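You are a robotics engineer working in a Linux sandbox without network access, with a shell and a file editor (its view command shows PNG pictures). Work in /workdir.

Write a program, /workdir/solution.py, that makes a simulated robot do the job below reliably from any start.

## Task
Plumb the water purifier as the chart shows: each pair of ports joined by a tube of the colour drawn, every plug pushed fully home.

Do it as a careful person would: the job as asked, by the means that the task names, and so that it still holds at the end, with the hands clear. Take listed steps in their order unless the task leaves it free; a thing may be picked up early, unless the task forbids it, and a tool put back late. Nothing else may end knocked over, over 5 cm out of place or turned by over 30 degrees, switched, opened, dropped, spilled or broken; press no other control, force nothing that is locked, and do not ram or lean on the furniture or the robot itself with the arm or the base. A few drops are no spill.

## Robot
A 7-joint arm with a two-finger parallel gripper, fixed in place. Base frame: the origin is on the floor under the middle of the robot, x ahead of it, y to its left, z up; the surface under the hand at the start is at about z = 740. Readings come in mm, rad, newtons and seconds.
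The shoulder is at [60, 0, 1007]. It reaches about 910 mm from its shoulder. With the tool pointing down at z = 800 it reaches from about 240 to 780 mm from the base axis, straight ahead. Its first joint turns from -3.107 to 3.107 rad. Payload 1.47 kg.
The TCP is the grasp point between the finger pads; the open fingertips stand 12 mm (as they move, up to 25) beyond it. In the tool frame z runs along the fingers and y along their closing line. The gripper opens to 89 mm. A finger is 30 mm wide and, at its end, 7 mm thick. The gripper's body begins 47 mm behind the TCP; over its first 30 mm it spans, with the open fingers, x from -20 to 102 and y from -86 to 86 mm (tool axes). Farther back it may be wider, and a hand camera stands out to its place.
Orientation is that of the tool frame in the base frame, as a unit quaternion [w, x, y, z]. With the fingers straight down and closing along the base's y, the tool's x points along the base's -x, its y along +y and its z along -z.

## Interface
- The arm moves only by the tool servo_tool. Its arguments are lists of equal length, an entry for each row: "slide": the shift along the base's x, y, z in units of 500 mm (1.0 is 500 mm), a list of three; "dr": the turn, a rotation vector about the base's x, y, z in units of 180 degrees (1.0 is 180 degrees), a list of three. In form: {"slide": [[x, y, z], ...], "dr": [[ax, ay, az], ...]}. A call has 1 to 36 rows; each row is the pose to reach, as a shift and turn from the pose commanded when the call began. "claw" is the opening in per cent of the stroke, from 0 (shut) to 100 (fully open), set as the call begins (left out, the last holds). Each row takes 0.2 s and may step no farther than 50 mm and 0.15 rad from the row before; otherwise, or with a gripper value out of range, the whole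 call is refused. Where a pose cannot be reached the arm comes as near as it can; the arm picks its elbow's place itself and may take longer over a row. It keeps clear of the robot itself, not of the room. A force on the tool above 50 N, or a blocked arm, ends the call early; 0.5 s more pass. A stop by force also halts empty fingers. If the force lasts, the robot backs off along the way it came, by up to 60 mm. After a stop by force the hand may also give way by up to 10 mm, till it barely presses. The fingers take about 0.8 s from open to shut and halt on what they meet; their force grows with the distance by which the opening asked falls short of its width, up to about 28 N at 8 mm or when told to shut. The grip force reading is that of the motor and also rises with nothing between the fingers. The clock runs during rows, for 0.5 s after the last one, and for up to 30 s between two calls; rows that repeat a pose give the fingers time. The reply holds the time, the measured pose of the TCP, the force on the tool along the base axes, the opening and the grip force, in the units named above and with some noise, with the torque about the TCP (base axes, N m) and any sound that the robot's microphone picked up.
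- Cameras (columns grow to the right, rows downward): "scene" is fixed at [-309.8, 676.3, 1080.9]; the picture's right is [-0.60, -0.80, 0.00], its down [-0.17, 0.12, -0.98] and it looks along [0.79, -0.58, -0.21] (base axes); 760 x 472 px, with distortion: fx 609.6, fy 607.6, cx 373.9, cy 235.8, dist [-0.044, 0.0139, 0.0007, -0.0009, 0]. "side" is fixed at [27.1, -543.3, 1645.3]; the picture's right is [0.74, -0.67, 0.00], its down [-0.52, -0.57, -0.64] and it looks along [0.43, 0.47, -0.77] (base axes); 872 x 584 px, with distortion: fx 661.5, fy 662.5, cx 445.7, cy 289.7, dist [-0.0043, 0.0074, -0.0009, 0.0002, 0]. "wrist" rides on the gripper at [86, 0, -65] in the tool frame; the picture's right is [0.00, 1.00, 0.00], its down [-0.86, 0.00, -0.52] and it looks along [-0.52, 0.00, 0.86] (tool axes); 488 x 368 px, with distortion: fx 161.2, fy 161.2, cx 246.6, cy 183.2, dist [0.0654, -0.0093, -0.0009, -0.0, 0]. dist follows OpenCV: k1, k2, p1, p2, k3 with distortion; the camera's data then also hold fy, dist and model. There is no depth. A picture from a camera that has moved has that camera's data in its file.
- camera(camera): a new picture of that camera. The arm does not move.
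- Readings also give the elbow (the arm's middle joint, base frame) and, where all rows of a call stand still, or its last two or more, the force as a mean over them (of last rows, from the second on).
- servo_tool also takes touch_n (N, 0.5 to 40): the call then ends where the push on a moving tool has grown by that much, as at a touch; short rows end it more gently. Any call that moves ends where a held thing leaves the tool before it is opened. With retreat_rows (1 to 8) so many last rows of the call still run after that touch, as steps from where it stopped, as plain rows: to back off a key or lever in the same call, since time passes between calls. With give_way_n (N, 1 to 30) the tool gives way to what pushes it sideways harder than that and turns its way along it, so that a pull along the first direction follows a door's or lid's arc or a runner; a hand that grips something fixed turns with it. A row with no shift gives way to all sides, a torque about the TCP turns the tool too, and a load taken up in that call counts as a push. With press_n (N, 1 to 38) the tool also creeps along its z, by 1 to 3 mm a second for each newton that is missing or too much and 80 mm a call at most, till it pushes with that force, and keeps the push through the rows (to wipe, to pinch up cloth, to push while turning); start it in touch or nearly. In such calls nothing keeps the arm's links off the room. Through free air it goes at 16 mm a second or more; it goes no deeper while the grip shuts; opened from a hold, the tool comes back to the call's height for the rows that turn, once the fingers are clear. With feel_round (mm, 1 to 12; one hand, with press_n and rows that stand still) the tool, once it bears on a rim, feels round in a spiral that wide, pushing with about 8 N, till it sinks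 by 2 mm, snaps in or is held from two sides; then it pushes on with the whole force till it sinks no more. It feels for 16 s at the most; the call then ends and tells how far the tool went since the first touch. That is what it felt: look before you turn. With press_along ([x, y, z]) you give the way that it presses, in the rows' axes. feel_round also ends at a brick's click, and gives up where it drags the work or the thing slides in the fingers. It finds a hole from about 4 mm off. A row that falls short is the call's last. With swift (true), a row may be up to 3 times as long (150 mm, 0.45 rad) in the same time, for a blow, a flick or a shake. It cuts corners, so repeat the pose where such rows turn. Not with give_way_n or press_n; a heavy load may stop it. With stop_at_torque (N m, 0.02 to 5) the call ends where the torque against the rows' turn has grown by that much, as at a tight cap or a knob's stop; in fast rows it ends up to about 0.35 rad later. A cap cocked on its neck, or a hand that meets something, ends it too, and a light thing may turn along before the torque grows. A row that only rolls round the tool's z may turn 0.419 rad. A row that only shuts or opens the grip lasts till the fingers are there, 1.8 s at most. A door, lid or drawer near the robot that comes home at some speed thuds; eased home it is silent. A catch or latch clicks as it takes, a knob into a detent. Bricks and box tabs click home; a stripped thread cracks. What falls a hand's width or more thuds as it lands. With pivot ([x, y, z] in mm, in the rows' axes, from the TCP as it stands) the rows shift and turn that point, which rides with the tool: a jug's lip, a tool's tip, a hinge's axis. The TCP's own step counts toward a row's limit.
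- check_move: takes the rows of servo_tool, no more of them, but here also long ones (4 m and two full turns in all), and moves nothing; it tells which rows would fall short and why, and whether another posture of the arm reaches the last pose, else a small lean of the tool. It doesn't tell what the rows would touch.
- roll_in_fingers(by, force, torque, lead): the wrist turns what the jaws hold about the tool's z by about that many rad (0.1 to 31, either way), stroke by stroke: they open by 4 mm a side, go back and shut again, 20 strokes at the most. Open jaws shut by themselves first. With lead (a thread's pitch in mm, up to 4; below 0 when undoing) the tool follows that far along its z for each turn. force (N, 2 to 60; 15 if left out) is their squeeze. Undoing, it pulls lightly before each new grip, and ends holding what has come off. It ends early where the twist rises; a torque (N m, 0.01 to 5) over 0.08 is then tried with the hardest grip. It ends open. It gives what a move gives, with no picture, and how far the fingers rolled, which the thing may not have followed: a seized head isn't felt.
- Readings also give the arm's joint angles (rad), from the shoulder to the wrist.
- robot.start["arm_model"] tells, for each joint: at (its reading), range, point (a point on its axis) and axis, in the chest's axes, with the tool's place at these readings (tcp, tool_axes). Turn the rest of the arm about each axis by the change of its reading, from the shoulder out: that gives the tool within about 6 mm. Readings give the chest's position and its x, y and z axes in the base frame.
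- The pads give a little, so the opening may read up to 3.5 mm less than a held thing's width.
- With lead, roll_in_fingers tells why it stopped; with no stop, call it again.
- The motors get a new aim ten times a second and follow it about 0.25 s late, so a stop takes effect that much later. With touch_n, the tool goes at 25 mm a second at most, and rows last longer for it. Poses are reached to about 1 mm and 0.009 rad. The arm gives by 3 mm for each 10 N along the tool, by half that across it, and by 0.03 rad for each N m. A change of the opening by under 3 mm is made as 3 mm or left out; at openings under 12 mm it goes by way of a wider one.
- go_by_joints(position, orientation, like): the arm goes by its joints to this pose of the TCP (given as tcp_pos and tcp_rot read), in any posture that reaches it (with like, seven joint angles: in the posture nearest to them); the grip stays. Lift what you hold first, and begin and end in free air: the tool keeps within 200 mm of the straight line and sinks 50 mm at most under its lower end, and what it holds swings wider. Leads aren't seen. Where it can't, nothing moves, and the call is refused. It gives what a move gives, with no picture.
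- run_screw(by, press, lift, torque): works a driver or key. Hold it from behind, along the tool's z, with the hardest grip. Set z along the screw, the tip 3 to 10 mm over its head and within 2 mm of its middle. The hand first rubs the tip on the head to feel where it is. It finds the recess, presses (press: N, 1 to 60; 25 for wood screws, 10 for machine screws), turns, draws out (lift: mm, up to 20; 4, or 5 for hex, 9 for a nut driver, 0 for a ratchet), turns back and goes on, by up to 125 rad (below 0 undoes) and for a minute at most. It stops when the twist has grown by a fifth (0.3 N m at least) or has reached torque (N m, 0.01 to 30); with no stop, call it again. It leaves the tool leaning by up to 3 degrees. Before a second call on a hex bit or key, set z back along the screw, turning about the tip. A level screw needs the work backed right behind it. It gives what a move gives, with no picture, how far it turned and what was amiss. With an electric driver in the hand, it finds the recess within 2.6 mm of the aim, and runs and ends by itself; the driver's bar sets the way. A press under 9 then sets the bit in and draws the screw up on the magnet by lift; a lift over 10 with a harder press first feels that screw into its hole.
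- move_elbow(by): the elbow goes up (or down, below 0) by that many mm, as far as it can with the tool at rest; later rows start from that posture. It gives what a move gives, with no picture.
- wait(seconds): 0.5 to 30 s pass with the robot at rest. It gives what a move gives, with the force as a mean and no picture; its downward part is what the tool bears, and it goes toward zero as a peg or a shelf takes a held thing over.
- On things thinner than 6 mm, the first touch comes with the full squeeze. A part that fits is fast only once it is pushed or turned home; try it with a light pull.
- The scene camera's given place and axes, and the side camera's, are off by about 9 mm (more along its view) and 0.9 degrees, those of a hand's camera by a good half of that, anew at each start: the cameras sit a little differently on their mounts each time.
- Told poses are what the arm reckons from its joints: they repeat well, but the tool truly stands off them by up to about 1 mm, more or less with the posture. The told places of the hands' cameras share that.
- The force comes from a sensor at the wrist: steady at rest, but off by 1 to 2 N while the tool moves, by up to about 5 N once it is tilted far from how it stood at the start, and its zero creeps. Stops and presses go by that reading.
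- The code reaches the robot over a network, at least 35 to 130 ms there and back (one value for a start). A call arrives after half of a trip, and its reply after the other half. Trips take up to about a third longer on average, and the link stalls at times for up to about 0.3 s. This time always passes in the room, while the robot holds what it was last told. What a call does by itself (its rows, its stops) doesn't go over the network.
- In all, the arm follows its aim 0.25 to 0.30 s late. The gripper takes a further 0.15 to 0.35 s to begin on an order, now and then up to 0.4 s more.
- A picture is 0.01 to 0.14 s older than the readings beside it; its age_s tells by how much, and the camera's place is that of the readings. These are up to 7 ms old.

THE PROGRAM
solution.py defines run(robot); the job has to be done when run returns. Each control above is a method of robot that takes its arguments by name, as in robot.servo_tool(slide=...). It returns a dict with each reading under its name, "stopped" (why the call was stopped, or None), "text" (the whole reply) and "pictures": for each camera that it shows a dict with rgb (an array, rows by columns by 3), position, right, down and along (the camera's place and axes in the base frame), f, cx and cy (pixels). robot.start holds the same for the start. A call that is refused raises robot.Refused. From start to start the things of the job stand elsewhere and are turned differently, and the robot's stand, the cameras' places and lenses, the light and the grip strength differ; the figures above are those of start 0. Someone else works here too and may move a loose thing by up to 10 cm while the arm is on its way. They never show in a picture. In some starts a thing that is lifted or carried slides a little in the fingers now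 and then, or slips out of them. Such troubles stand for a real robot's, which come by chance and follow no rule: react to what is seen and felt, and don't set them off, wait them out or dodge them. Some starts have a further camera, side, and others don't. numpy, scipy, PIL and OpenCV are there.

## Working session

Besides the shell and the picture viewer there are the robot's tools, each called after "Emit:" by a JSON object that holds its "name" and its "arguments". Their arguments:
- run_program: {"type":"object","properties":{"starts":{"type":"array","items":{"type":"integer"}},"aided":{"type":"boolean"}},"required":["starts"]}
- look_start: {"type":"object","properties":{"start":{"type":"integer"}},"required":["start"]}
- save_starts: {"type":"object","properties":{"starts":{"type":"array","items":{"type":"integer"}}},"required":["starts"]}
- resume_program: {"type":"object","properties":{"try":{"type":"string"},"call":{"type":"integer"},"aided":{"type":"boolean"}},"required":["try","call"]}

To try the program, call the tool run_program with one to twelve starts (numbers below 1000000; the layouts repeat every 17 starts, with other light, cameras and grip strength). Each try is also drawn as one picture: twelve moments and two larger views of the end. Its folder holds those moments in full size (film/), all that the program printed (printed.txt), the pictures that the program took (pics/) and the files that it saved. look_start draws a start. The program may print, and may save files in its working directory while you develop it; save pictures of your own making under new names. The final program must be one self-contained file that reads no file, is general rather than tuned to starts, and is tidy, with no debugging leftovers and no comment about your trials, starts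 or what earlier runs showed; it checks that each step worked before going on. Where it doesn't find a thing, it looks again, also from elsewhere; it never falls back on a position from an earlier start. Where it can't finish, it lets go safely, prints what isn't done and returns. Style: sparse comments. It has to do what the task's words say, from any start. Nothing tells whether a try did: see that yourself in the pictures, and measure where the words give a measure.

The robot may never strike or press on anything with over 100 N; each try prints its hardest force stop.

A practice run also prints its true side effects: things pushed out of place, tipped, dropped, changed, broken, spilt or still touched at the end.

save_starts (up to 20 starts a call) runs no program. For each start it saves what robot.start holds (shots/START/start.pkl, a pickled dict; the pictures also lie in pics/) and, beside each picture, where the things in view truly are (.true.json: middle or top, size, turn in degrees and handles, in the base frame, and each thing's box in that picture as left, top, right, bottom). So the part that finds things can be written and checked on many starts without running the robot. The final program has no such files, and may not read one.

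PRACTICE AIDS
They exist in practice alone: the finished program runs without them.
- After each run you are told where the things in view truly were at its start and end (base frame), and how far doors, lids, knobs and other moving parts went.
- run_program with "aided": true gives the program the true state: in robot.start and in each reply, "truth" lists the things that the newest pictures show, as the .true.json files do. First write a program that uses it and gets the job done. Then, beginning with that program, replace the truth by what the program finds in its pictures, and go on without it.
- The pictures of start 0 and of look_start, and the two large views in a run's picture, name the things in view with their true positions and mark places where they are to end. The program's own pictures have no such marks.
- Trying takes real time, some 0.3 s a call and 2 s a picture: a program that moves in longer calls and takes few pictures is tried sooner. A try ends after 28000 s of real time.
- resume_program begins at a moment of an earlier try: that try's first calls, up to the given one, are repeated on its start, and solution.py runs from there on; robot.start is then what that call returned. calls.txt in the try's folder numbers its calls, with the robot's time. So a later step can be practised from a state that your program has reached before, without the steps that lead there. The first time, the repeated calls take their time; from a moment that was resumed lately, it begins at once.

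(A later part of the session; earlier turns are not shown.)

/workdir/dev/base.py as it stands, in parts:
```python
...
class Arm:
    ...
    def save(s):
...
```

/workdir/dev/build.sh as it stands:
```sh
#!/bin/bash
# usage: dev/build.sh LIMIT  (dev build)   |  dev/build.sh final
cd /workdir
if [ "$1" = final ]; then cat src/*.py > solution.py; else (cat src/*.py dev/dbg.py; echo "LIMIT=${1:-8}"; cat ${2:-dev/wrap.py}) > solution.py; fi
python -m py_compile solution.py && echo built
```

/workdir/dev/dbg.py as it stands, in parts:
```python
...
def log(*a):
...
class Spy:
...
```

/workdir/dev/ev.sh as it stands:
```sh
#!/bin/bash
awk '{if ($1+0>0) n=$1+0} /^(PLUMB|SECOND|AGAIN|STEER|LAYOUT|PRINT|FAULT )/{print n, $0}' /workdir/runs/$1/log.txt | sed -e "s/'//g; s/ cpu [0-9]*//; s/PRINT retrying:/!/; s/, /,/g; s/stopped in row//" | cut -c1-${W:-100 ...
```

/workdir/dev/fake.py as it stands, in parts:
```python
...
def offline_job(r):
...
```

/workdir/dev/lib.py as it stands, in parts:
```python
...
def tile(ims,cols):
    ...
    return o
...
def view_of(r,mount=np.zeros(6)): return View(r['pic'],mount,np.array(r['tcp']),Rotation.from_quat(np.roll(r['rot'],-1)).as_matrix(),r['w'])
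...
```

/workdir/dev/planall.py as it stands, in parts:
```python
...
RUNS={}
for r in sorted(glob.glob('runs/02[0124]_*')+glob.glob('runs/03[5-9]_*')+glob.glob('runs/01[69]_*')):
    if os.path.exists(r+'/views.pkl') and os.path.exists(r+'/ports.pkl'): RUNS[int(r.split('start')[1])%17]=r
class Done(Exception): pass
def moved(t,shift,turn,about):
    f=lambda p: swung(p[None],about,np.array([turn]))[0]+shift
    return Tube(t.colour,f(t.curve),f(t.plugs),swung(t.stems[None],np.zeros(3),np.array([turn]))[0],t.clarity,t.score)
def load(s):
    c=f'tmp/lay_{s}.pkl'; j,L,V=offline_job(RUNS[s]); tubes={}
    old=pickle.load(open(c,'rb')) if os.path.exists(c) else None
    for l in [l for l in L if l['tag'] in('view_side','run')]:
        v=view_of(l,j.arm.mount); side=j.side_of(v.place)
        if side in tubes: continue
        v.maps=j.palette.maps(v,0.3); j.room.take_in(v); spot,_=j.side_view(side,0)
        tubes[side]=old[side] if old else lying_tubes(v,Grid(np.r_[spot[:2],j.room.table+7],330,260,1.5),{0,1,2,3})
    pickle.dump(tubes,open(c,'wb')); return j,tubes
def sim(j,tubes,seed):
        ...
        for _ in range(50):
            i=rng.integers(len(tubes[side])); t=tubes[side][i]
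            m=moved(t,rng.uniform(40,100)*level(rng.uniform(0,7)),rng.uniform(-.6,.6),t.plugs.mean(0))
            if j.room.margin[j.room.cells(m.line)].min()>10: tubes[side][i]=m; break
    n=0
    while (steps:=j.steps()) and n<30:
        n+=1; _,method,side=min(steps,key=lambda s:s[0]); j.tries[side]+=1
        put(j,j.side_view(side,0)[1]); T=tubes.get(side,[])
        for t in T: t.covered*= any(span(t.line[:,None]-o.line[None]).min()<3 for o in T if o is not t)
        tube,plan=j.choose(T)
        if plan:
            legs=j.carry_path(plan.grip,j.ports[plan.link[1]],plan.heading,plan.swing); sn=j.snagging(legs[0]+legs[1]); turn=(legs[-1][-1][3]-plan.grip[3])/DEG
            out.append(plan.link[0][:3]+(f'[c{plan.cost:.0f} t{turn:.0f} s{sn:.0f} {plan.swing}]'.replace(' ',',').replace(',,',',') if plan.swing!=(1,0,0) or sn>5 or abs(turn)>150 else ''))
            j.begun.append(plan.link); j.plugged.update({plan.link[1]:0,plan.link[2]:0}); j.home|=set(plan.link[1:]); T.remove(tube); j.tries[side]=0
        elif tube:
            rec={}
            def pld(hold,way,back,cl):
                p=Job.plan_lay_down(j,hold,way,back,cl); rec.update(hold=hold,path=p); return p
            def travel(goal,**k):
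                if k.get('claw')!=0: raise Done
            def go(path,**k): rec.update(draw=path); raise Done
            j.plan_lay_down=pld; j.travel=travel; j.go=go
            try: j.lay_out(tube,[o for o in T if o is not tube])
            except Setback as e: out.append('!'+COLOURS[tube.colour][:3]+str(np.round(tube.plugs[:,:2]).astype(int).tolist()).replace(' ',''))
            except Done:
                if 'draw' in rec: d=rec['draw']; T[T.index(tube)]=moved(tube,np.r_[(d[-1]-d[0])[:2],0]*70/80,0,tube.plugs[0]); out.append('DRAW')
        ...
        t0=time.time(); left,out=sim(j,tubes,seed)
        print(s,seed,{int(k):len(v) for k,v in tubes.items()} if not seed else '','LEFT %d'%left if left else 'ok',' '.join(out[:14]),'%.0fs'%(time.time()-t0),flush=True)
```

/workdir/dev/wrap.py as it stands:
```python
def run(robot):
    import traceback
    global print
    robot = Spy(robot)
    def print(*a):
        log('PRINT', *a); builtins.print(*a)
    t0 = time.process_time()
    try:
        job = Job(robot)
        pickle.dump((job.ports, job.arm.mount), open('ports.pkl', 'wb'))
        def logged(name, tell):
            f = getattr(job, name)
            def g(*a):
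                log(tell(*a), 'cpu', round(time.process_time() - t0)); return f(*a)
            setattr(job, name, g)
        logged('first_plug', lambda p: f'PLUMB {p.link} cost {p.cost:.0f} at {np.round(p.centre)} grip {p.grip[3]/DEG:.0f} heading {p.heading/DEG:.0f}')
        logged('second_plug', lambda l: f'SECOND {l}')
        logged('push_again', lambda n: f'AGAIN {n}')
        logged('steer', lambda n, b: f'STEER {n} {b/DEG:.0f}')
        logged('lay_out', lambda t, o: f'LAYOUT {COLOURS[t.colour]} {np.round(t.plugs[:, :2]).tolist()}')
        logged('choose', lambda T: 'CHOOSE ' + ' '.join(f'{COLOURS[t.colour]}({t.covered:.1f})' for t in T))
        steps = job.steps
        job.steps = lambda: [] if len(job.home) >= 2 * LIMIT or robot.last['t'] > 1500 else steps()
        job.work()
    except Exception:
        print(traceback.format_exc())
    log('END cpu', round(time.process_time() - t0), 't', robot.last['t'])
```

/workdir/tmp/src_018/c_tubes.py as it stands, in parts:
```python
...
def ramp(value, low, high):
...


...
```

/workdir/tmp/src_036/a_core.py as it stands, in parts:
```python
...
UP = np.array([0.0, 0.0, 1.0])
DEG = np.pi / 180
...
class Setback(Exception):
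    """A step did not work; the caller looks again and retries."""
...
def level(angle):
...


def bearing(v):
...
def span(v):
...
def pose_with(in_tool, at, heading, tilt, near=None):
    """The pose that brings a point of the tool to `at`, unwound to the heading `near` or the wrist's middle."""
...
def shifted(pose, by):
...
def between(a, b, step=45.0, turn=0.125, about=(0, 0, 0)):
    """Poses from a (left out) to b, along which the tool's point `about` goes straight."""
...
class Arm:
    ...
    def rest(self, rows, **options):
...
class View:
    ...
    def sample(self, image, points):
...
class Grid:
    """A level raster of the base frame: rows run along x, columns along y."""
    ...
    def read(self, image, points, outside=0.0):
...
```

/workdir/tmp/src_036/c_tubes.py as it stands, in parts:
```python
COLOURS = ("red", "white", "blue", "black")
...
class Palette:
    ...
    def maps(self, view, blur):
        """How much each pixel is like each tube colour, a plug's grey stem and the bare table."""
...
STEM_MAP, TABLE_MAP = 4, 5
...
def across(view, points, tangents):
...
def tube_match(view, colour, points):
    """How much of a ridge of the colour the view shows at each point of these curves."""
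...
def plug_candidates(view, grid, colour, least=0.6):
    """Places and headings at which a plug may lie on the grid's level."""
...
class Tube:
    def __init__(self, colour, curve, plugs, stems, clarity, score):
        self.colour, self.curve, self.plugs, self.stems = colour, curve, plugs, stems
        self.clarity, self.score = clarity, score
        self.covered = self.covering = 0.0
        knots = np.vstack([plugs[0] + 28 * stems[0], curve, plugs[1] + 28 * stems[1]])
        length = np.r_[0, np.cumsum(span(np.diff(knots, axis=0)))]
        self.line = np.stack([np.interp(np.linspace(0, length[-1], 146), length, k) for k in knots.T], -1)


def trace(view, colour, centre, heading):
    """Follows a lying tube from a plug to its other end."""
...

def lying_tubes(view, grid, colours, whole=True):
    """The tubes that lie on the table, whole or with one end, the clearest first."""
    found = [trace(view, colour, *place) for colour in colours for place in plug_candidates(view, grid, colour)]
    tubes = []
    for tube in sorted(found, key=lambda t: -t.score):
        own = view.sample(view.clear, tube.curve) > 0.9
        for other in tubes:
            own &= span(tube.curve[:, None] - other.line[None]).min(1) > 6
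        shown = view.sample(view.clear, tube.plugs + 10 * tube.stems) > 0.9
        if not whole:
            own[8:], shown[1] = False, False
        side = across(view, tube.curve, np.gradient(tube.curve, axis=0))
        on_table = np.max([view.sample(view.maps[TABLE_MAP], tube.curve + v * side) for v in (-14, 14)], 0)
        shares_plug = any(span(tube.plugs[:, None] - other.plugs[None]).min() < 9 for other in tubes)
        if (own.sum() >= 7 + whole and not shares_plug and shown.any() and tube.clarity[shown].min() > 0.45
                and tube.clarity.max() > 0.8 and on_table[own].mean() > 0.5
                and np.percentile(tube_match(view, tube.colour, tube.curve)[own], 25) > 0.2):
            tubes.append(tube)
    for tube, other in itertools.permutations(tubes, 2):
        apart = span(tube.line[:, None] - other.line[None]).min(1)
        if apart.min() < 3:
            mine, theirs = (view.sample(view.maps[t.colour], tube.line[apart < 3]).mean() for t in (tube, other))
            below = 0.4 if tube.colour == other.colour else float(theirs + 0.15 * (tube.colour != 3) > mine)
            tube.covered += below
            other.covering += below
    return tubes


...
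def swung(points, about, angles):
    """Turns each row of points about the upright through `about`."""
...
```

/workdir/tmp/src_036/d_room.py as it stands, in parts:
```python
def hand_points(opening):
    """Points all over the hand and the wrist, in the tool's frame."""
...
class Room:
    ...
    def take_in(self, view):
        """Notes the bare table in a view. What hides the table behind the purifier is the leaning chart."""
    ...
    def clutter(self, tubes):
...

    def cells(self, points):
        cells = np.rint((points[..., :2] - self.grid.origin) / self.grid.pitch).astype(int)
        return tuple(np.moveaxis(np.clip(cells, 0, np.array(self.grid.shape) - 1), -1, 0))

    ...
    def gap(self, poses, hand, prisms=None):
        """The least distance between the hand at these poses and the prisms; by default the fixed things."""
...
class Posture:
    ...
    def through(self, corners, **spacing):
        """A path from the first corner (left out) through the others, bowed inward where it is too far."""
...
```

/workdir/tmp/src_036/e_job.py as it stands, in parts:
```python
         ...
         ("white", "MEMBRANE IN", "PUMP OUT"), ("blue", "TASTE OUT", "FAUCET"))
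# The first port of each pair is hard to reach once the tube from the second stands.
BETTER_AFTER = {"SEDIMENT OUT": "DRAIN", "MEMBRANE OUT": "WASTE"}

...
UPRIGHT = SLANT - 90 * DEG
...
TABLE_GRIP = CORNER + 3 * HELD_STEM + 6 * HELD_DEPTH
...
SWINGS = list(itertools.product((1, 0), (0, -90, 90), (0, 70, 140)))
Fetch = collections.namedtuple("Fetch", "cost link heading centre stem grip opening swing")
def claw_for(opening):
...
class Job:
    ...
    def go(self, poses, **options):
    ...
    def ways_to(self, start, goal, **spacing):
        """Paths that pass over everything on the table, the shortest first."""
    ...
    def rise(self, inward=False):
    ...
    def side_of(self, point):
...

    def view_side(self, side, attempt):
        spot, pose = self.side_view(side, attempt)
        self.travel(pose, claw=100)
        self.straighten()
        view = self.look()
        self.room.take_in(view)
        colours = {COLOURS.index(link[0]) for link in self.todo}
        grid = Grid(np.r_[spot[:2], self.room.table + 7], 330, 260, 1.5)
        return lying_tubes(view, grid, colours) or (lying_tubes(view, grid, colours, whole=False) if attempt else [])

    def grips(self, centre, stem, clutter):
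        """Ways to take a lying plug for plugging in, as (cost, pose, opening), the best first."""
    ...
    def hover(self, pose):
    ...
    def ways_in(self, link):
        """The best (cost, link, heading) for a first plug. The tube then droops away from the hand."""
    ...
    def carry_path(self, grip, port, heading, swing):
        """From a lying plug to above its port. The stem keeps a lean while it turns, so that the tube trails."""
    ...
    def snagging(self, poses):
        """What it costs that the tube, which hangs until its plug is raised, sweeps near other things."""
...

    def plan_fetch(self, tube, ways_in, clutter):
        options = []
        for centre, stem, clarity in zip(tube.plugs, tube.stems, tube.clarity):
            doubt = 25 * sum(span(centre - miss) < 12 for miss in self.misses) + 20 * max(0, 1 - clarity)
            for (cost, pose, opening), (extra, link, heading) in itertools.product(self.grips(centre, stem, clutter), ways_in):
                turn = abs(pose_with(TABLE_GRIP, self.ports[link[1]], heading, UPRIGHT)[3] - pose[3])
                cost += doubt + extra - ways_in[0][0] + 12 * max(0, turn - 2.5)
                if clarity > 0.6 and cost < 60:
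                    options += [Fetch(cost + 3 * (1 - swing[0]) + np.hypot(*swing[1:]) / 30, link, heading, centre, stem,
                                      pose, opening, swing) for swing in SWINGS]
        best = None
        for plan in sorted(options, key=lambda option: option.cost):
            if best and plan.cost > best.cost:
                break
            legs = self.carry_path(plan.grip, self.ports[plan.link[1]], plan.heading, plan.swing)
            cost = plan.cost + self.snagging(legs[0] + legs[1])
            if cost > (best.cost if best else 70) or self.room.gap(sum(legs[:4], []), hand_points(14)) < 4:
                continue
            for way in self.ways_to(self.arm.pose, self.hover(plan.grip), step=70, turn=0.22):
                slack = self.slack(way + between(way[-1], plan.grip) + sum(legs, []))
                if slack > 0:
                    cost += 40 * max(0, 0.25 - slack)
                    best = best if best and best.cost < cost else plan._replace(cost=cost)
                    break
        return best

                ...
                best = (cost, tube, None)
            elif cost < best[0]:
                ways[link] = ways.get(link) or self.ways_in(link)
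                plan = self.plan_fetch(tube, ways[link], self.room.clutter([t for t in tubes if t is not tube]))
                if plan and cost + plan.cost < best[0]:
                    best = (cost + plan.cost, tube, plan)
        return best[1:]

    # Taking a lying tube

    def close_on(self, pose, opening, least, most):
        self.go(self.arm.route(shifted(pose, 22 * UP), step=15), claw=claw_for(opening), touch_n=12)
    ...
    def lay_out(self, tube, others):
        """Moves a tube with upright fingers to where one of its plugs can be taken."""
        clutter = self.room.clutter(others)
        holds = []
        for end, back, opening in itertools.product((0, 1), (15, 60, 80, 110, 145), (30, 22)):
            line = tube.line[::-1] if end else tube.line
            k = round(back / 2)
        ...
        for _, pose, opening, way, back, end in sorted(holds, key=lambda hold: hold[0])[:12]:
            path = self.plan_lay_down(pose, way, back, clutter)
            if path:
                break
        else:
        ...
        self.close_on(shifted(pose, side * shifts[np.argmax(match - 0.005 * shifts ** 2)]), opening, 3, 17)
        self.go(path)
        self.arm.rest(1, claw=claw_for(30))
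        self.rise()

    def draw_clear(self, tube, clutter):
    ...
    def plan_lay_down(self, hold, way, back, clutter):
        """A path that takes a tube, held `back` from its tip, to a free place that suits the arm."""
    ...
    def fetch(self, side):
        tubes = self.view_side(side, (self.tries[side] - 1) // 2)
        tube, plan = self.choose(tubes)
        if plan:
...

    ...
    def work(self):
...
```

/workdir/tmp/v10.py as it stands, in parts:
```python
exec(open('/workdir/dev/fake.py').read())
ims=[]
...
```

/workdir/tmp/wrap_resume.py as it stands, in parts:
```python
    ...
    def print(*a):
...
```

View /workdir/tmp/o.png

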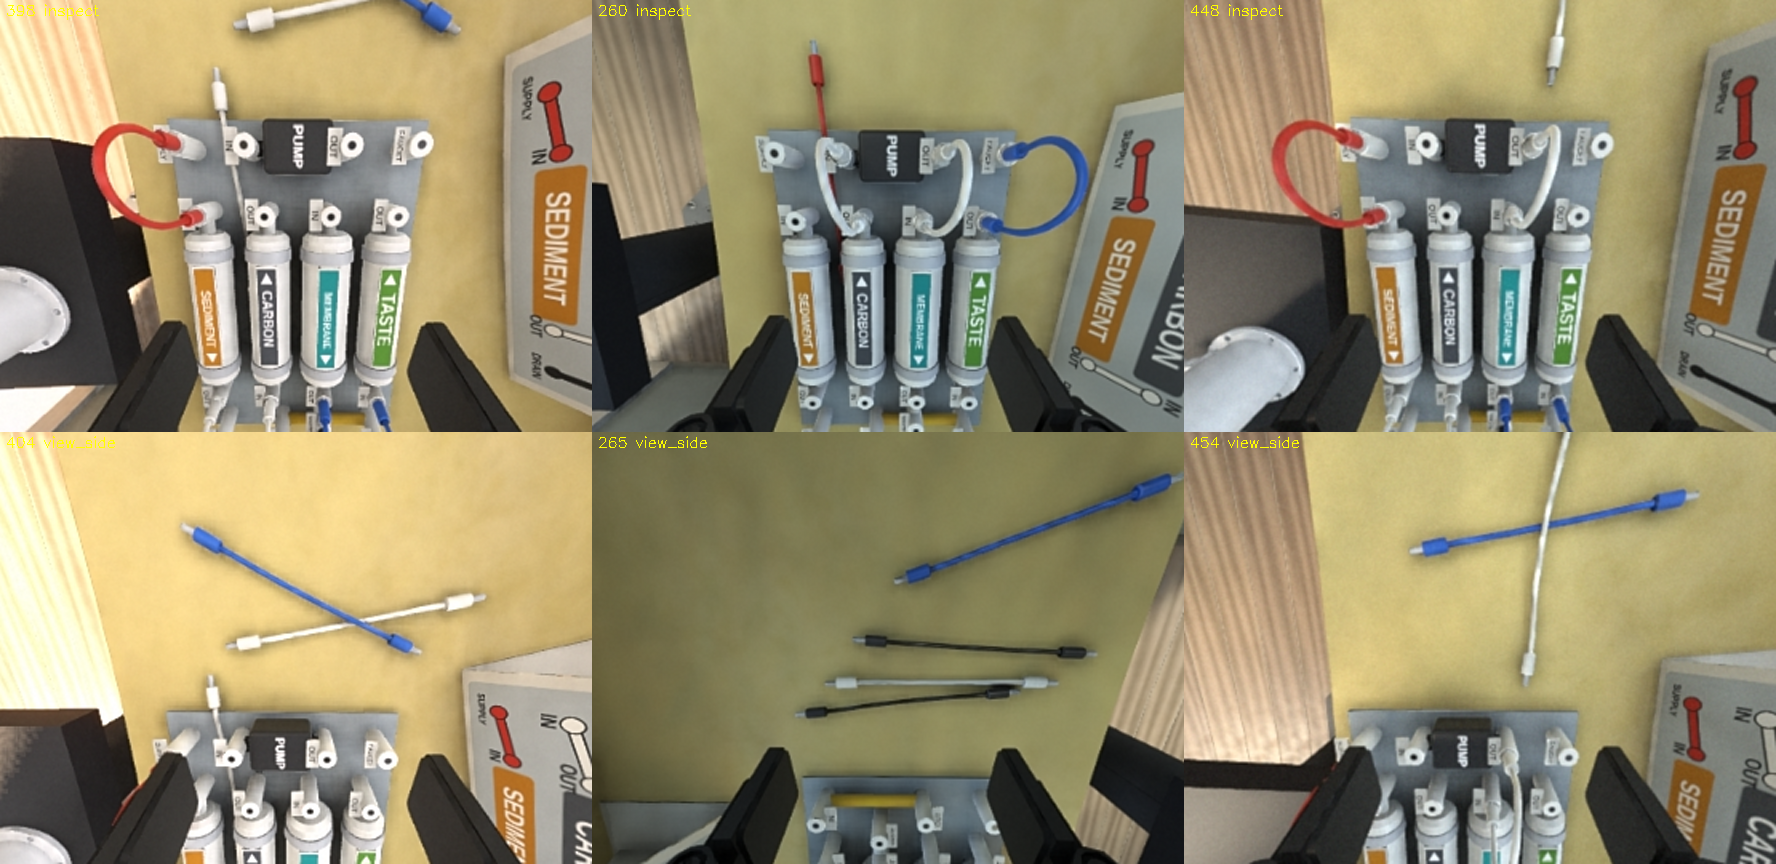

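```bash
cd /workdir && dev/ev.sh 036_start131 | grep -v SECOND | cut -c1-90; python - <<'E'
p='src/e_job.py'; s=open(p).read()
old=s[s.index("    def plan_fetch(self"):s.index("    # Taking a lying tube")]
new='''    def plan_fetch(self, tube, ways_in, clutter, budget):
        options = []
        for centre, stem, clarity in zip(tube.plugs, tube.stems, tube.clarity):
            doubt = 25 * sum(span(centre - miss) < 12 for miss in self.misses) + 20 * max(0, 1 - clarity)
            for (cost, pose, opening), (extra, link, heading) in itertools.product(self.grips(centre, stem, clutter), ways_in):
                turn = abs(pose_with(TABLE_GRIP, self.ports[link[1]], heading, UPRIGHT)[3] - pose[3])
                cost += doubt + extra - ways_in[0][0]
                if clarity > 0.6 and cost < 60:
                    cost += 70 * ramp(turn, 2.3, 3.5)
                    options += [Fetch(cost + 3 * (1 - swing[0]) + np.hypot(*swing[1:]) / 30, link, heading, centre, stem,
                                      pose, opening, swing) for swing in SWINGS]
        best = None
        for plan in sorted(options, key=lambda option: option.cost):
            if plan.cost > budget:
                break
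            legs = self.carry_path(plan.grip, self.ports[plan.link[1]], plan.heading, plan.swing)
            cost = plan.cost + self.snagging(legs[0] + legs[1])
            if cost > budget or self.room.gap(sum(legs[:4], []), hand_points(14)) < 4:
                continue
            for way in self.ways_to(self.arm.pose, self.hover(plan.grip), step=70, turn=0.22):
                slack = self.slack(way + between(way[-1], plan.grip) + sum(legs, []))
                if slack > 0:
                    cost += 40 * max(0, 0.25 - slack)
                    if cost < budget:
                        best, budget = plan._replace(cost=cost), cost
                    break
        return best

    def choose(self, tubes, patient):
        """The tube to take next and the plan for it; no plan if it has to be laid elsewhere first."""
        choices, ways = [], {}
        for tube in tubes:
            links = [link for link in self.todo if link[0] == COLOURS[tube.colour]]
            near = [link for link in links if self.side_of(self.ports[link[1]]) == self.side_of(tube.plugs[0])]
            for link in near or links:
                cost = 2 * self.todo.index(link) + 100 * tube.covered + 30 * (tube.clarity.min() < 0.45)
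                early = patient and any(ONLY_AFTER.get(link[1]) in other for other in self.todo)
                stuck, missed = self.room.on_plate(tube.line), sum(span(tube.line - miss).min() < 12 for miss in self.misses)
                if not early and not stuck:
                    choices.append((cost + 25 * self.tries[link], tube, link))
                cost += -35 if stuck else 45 if early and tube.covering else 65 + 100 * early
                choices.append((cost + 25 * missed, tube, None))
        best = min([choice for choice in choices if not choice[2]], key=lambda choice: choice[0], default=(0, None, None))
        for cost, tube, link in sorted(choices, key=lambda choice: choice[0]):
            if cost < best[0]:
                ways[link] = ways.get(link) or self.ways_in(link)
                plan = self.plan_fetch(tube, ways[link], self.room.clutter([t for t in tubes if t is not tube]), best[0] - cost)
                if plan:
                    best = (cost + plan.cost, tube, plan)
        return best[1:]

'''
s=s.replace(old,new)
s=s.replace('''# The first port of each pair is hard to reach once the tube from the second stands.
BETTER_AFTER =''','''# The tube at the first port of each pair would bar the hand's way to the second.
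ONLY_AFTER =''')
s=s.replace("tube, plan = self.choose(tubes)","tube, plan = self.choose(tubes, patient=self.tries[side] < 9)")
s=s.replace('''        return lying_tubes(view, grid, colours) or (lying_tubes(view, grid, colours, whole=False) if attempt else [])''','''        return [tube for tube in lying_tubes(view, grid, colours, self.room)
                if tube.whole or attempt or self.room.on_plate(tube.line)]''')
s=s.replace('''        clutter = self.room.clutter(others)
        holds = []
        for end, back, opening in itertools.product((0, 1), (15, 60, 80, 110, 145), (30, 22)):
''','''        clutter, stuck = self.room.clutter(others), self.room.on_plate(tube.line)
        holds = []
        for end, back, opening in itertools.product(range(1 + tube.whole), (15, 60, 80, 110, 145), (30, 22)):
''')
s=s.replace("            path = self.plan_lay_down(pose, way, back, clutter)\n","            path = self.plan_draw_out(pose, way) if stuck else self.plan_lay_down(pose, way, back, clutter)\n")
s=s.replace('''        self.go(path)
        self.arm.rest(1, claw=claw_for(30))
        self.rise()
''','''        self.go(path, **({"touch_n": 5} if stuck else {}))
        self.arm.rest(1, claw=claw_for(30))
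        self.rise()

    def plan_draw_out(self, hold, way):
        """A path that draws a tube off the purifier, as nearly along itself as there is room."""
        for length, turn in itertools.product((200, 150, 100, 60), (0, 25, -25, 50, -50)):
            end = shifted(hold, length * level(bearing(way) + turn * DEG)) + [0, 0, 0, turn * DEG, 0]
            path = self.posture.through([hold, shifted(hold, 25 * UP), shifted(end, 25 * UP), shifted(end, UP)], step=15)
            if self.room.margin[self.room.cells(end)] > 50 and self.room.gap(path, hand_points(22), self.room.solid) > 3:
                if any(self.slack(approach + path) > 0 for approach in self.ways_to(self.arm.pose, hold, step=70, turn=0.22)):
                    return path
        return None
''')
open(p,'w').write(s)

p='src/d_room.py'; s=open(p).read()
s=s.replace('''    def cells(self, points):''','''    def on_plate(self, line):
        return self.plate[self.cells(line)].mean() > 0.1

    def cells(self, points):''')
open(p,'w').write(s)

p='src/c_tubes.py'; s=open(p).read()
old=s[s.index("def lying_tubes("):s.index("    for tube, other in itertools.permutations(tubes, 2):")]
new='''def lying_tubes(view, grid, colours, room):
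    """The tubes that lie on the table: first those seen whole, then those of which one end shows."""
    found = [trace(view, colour, *place) for colour in colours for place in plug_candidates(view, grid, colour)]
    tubes = []
    for whole, tube in itertools.product((True, False), sorted(found, key=lambda t: -t.score)):
        own = view.sample(view.clear, tube.curve) > 0.9
        for other in tubes:
            own &= span(tube.curve[:, None] - other.line[None]).min(1) > 6
        shown = view.sample(view.clear, tube.plugs + 10 * tube.stems) > 0.9
        if not whole:
            own[6:], shown[1] = False, False
        line = np.vstack([tube.plugs[0] + np.arange(20, -1, -5)[:, None] * tube.stems[0], tube.curve])
        side = across(view, line, np.gradient(line, axis=0))
        beside = [view.sample(view.maps[TABLE_MAP], line + v * side) for v in (-14, 14)]
        on_table = np.max(beside, 0)[5:][own].mean() if whole and own.any() else np.min(beside, 0)[:5].mean()
        shares_plug = any(span(tube.plugs[:, None] - other.plugs[None]).min() < 9 for other in tubes)
        if (own.sum() >= (8 if whole else 5) and not shares_plug and shown.any() and tube.clarity[shown].min() > 0.45
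                and tube.clarity[shown].max() > 0.8 and on_table > 0.5 and room.margin[room.cells(tube.plugs[0])] > 3
                and np.percentile(tube_match(view, tube.colour, tube.curve)[own], 25) > 0.2):
            tube.whole = whole
            tubes.append(tube)
'''
s=s.replace(old,new)
s=s.replace("        self.covered = self.covering = 0.0\n","        self.whole, self.covered, self.covering = True, 0.0, 0.0\n")
open(p,'w').write(s)
E
cat > tmp/v11.py <<'E'
# partial / false detections in all side views
exec(open('/workdir/dev/fake.py').read())
N=0
for r in sys.argv[1:]:
    j,L,V=offline_job(r); log=open(r+'/log.txt').read().split('\n')
    for l in L:
        if l['tag']!='view_side': continue
        v=view_of(l,j.arm.mount); v.maps=j.palette.maps(v,0.3); j.room.take_in(v); N+=1
        i=log.index(f"{l['n']} view_side pic"); was=log[i+1].split()[1:-2]
        T=lying_tubes(v,Grid(np.r_[v.place[:2],j.room.table+7],330,260,1.5),{0,1,2,3},j.room)
        P=np.array([t['centre'] for t in l['truth'] if 'plug' in t['name']]+[[0,0,0]])
        odd=[(COLOURS[t.colour],'W' if t.whole else 'part',bool(j.room.on_plate(t.line)),np.round(t.plugs[0,:2]).tolist(),'true' if np.linalg.norm(P-t.plugs[0],axis=1).min()<16 else '?') for t in T if not t.whole or j.room.on_plate(t.line)]
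        if odd or sum(t.whole for t in T)!=len(was): print(r[5:],l['n'],len(was),sum(t.whole for t in T),odd,flush=True)
print(N)
E
(timeout 575 python tmp/v11.py runs/036_start{119,131,120,116,117,118,122} > tmp/a.txt 2>&1 & timeout 575 python tmp/v11.py runs/036_start{125,126,127,128,129} runs/035_start{104,111,108} > tmp/b.txt 2>&1; wait; cat tmp/a.txt tmp/b.txt | cut -c1-200)
```

```text
23 LAYOUT white [[564.0,-207.0],[537.0,-439.0]]
34 LAYOUT blue [[652.0,-197.0],[619.0,-429.0]]
45 LAYOUT white [[404.0,-366.0],[568.0,-199.0]]
56 PLUMB (white,CARBON OUT,PUMP IN) cost 1 at [694. 427. 747.] grip 7 heading -86
123 PLUMB (white,MEMBRANE IN,PUMP OUT) cost 0 at [623. 440. 747.] grip 7 heading -86
175 PLUMB (blue,TASTE OUT,FAUCET) cost 5 at [642. 519. 747.] grip -8 heading -86
248 PLUMB (red,SEDIMENT IN,SUPPLY) cost 40 at [417. 345. 747.] grip 190 heading -86
255 ! a move ended early:  28: the held thing left the tool; the commanded pose is now the
265 PLUMB (black,DRAIN,RESTRICTOR OUT) cost 0 at [ 652. -320.  747.] grip 0 heading 94
318 PLUMB (black,WASTE,RESTRICTOR IN) cost 0 at [ 724. -222.  747.] grip 11 heading 94
371 PLUMB (white,SEDIMENT OUT,CARBON IN) cost 0 at [ 685. -265.  747.] grip 6 heading 94
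424 PLUMB (blue,MEMBRANE OUT,TASTE IN) cost 0 at [ 607. -397.  747.] grip 21 heading 94
477 LAYOUT red [[481.0,358.0],[530.0,131.0]]
487 PLUMB (red,SEDIMENT IN,SUPPLY) cost 1 at [572. 482. 747.] grip 36 heading -86
036_start119 404 2 2 [('white', 'part', True, [361.0, 254.0], 'true')]
036_start119 520 1 1 [('white', 'part', True, [360.0, 255.0], 'true')]
036_start119 608 0 0 [('white', 'part', True, [360.0, 252.0], 'true')]
036_start119 610 0 0 [('white', 'part', True, [360.0, 253.0], 'true')]
036_start119 612 0 0 [('white', 'part', True, [360.0, 252.0], 'true')]
036_start119 614 0 0 [('white', 'part', True, [361.0, 250.0], 'true')]
036_start119 616 0 0 [('white', 'part', True, [362.0, 256.0], 'true')]
036_start119 618 0 0 [('blue', 'part', False, [683.0, 130.0], '?'), ('white', 'part', True, [362.0, 253.0], 'true')]
036_start119 638 1 0 [('white', 'part', True, [359.0, 255.0], 'true')]
036_start119 656 0 0 [('white', 'part', True, [361.0, 255.0], 'true')]
036_start119 662 0 0 [('white', 'part', True, [361.0, 252.0], 'true')]
036_start119 668 0 0 [('white', 'part', True, [360.0, 251.0], 'true')]
036_start119 674 0 0 [('white', 'part', True, [361.0, 250.0], 'true')]
036_start131 475 0 0 [('red', 'part', True, [480.0, 360.0], 'true')]
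036_start131 477 1 0 [('red', 'part', True, [481.0, 358.0], 'true')]
036_start120 167 4 3 []
89
035_start108 693 1 0 [('blue', 'part', False, [660.0, 293.0], '?')]
035_start108 708 1 0 [('blue', 'part', False, [661.0, 292.0], '?')]
87
```

```bash
cd /workdir && rm -f tmp/lay_*.pkl && sed -i 's/tube,plan=j.choose(T)/tube,plan=j.choose(T,j.tries[side]<9)/; s/330,260,1.5),{0,1,2,3})/330,260,1.5),{0,1,2,3},j.room)/' dev/planall.py && sed -i "s/+glob.glob('runs\/01\[69\]_\*'))/)/" dev/planall.py && sed -i "s/logged('choose', lambda T: /logged('draw_clear', lambda t, c: 'LAYOUT draw_clear')\n        logged('choose', lambda T, patient=0: /; s/def g(\*a):/def g(*a, **k):/; s/return f(\*a)\$/return f(*a, **k)/" dev/wrap.py && (timeout 575 python dev/planall.py 0,1,3 0,1,2,3,4,5,6,7,8 > tmp/a.txt 2>&1 & timeout 575 python dev/planall.py 0,1,3 9,10,11,12,13,14,15,16 > tmp/b.txt 2>&1; wait; cat tmp/a.txt tmp/b.txt | grep -E "^[0-9]+ 0 |LEFT|Error|!|\[c" | cut -c1-170)
```

```text
0 0 {-1: 4, 1: 4} ok bla blu LAYwhi bla whi red whi whi blu 5s
1 0 {-1: 4, 1: 4} ok LAYblu bla bla blu LAYwhi whi whi blu red whi 12s
2 0 {-1: 4, 1: 4} ok bla bla blu whi whi whi blu red 7s
3 0 {-1: 4, 1: 4} ok bla bla blu whi whi LAYred red LAYwhi whi blu 12s
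4 0 {-1: 4, 1: 4} ok bla whi bla blu whi blu red whi 7s
5 0 {-1: 4, 1: 4} ok bla bla blu whi red whi whi blu 5s
6 0 {-1: 4, 1: 4} ok bla bla whi DRAW blu whi whi blu LAYred red 5s
7 0 {-1: 4, 1: 4} ok bla bla whi blu whi whi blu red 3s
8 0 {-1: 4, 1: 4} ok bla bla whi blu whi whi blu red 5s
9 0 {-1: 4, 1: 4} ok bla whi bla blu red LAYwhi whi blu LAYwhi whi 21s
10 0 {-1: 4, 1: 4} ok bla whi bla blu whi whi blu LAYred red 10s
11 0 {-1: 4, 1: 4} ok bla bla whi blu red whi whi blu 2s
12 0 {-1: 4, 1: 4} ok LAYwhi LAYblu LAYblu whi whi blu LAYred LAYblu red LAYwhi bla whi LAYbla bla 15s
13 0 {-1: 4, 1: 4} ok bla blu bla whi whi red whi blu 11s
14 0 {-1: 4, 1: 4} ok bla bla blu whi red whi whi blu 4s
15 0 {-1: 4, 1: 4} ok bla bla blu whi red whi whi blu 3s
16 0 {-1: 4, 1: 4} ok bla bla whi blu whi whi blu red 5s
```

```bash
cd /workdir && python - <<'E'
p='dev/planall.py'; s=open(p).read()
s=s.replace("        for t in T: t.covered*= any(span(t.line[:,None]-o.line[None]).min()<3 for o in T if o is not t)\n","""        for t in T:
            if not hasattr(t,'layer'): t.layer=(t.covering-t.covered) if n<3 or t.covered or t.covering else n
        for t in T:
            X=[o for o in T if o is not t and span(t.line[:,None]-o.line[None]).min()<3]
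            t.covered=sum(o.layer>t.layer for o in X); t.covering=len(X)-t.covered
        if os.environ.get('PIC'):
            im=np.dstack([np.clip(j.room.margin*3,0,200)]*3).astype(np.uint8).copy(); im[j.room.chart[0][0]<1]=(0,90,0)
            for t in T: cv2.polylines(im,[np.array(j.room.cells(t.line)).T[:,::-1].astype(np.int32)],False,[(255,0,0),(255,255,255),(0,80,255),(0,0,0)][t.colour],3)
            IM.append(im[::-1,::-1][:380,400:760] if side<0 else im[::-1,::-1][:380,40:400])
""").replace("class Done","IM=[]\nclass Done").replace("' '.join(out[:14])","' '.join(out[:18])")
s+="if IM: save('tmp/o.png',tile(IM[:10],5))\n"
s=s.replace("return Tube(t.colour,f(t.curve),f(t.plugs),swung(t.stems[None],np.zeros(3),np.array([turn]))[0],t.clarity,t.score)","m=Tube(t.colour,f(t.curve),f(t.plugs),swung(t.stems[None],np.zeros(3),np.array([turn]))[0],t.clarity,t.score); m.layer=time.time(); return m")
open(p,'w').write(s)
E
PIC=1 python dev/planall.py 0 12
```

```text
12 0 {-1: 4, 1: 4} ok LAYwhi LAYblu LAYwhi whi whi blu LAYred bla bla blu whi red 14s
```

View /workdir/tmp/o.png

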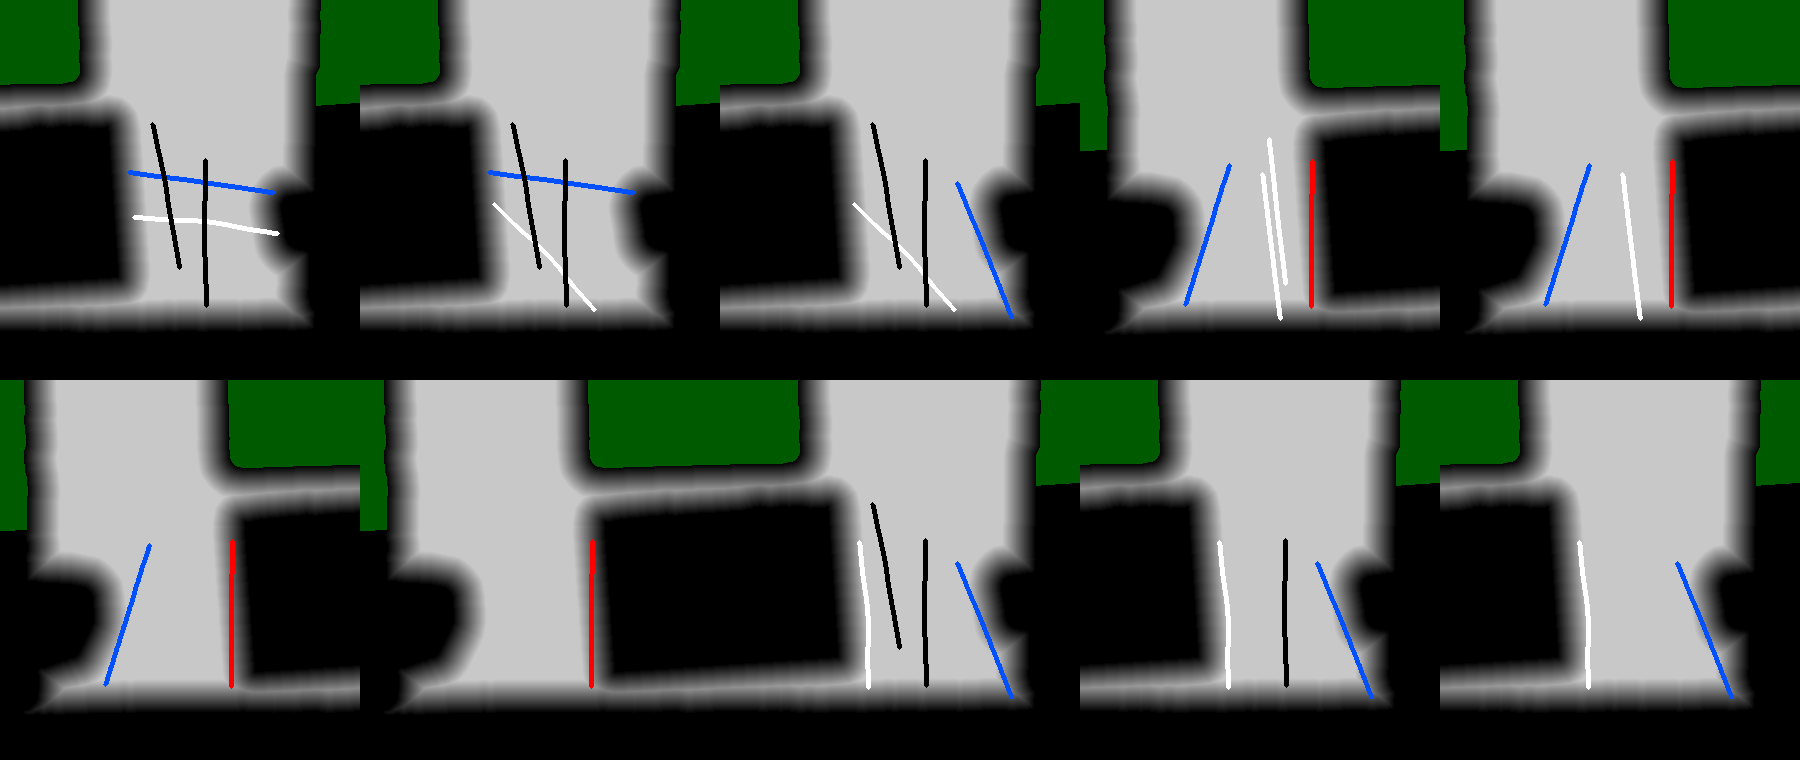

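```bash
cd /workdir && cat > dev/wrap_drop.py <<'E'

def run(robot):
    import traceback
    global print, LINKS
    robot = Spy(robot)
    def print(*a):
        log('PRINT', *a); builtins.print(*a)
    t0 = time.process_time()
    try:
        job = Job(robot)
        pickle.dump((job.ports, job.arm.mount), open('ports.pkl', 'wb'))
        rng = np.random.default_rng(int(abs(job.arm.mount[0]) * 1e6))
        LINKS = [LINKS[:2], LINKS[5:7], (LINKS[5], LINKS[4]), (LINKS[0], LINKS[2]), (LINKS[6], LINKS[7])][rng.integers(5)]
        def logged(name, tell):
            f = getattr(job, name)
            def g(*a, **k):
                log(tell(*a), 'cpu', round(time.process_time() - t0)); return f(*a, **k)
            setattr(job, name, g)
        logged('first_plug', lambda p: f'PLUMB {p.link} cost {p.cost:.0f} at {np.round(p.centre)} grip {p.grip[3]/DEG:.0f} heading {p.heading/DEG:.0f}')
        logged('second_plug', lambda l: f'SECOND {l}')
        logged('push_again', lambda n: f'AGAIN {n}')
        logged('steer', lambda n, b: f'STEER {n} {b/DEG:.0f}')
        logged('draw_clear', lambda t, c: 'LAYOUT draw_clear')
        logged('lay_out', lambda t, o: f'LAYOUT {COLOURS[t.colour]} {t.whole} {job.room.on_plate(t.line)} {np.round(t.plugs[:, :2]).tolist()}')
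        logged('choose', lambda T, patient=0: 'CHOOSE ' + ' '.join(f'{COLOURS[t.colour]}({t.covered:.1f})' for t in T))
        go, state = job.go, dict(n=0)
        def faulty(path, **k):
            if robot.sys._getframe(1).f_code.co_name == 'first_plug' and len(job.begun) == 1 and not state['n']:
                state['n'] = 1
                top = [i for i, p in enumerate(path) if p[2] > job.height + 15]
                i = int(rng.integers(top[0] + 1, len(path)))
                go(path[:i + 1]); log('FAULT drop at row', i, 'of', len(path), np.round(job.arm.tcp), round(job.arm.pose[3] / DEG))
                job.arm.rest(8, claw=30)
                raise Setback('dropped')
            return go(path, **k)
        job.go = faulty
        steps = job.steps
        job.steps = lambda: [] if robot.last['t'] > 600 else steps()
        job.work()
    except Exception:
        print(traceback.format_exc())
    log('END cpu', round(time.process_time() - t0), 't', robot.last['t'])
E
dev/build.sh 8 dev/wrap_drop.py
```

```text
built
```

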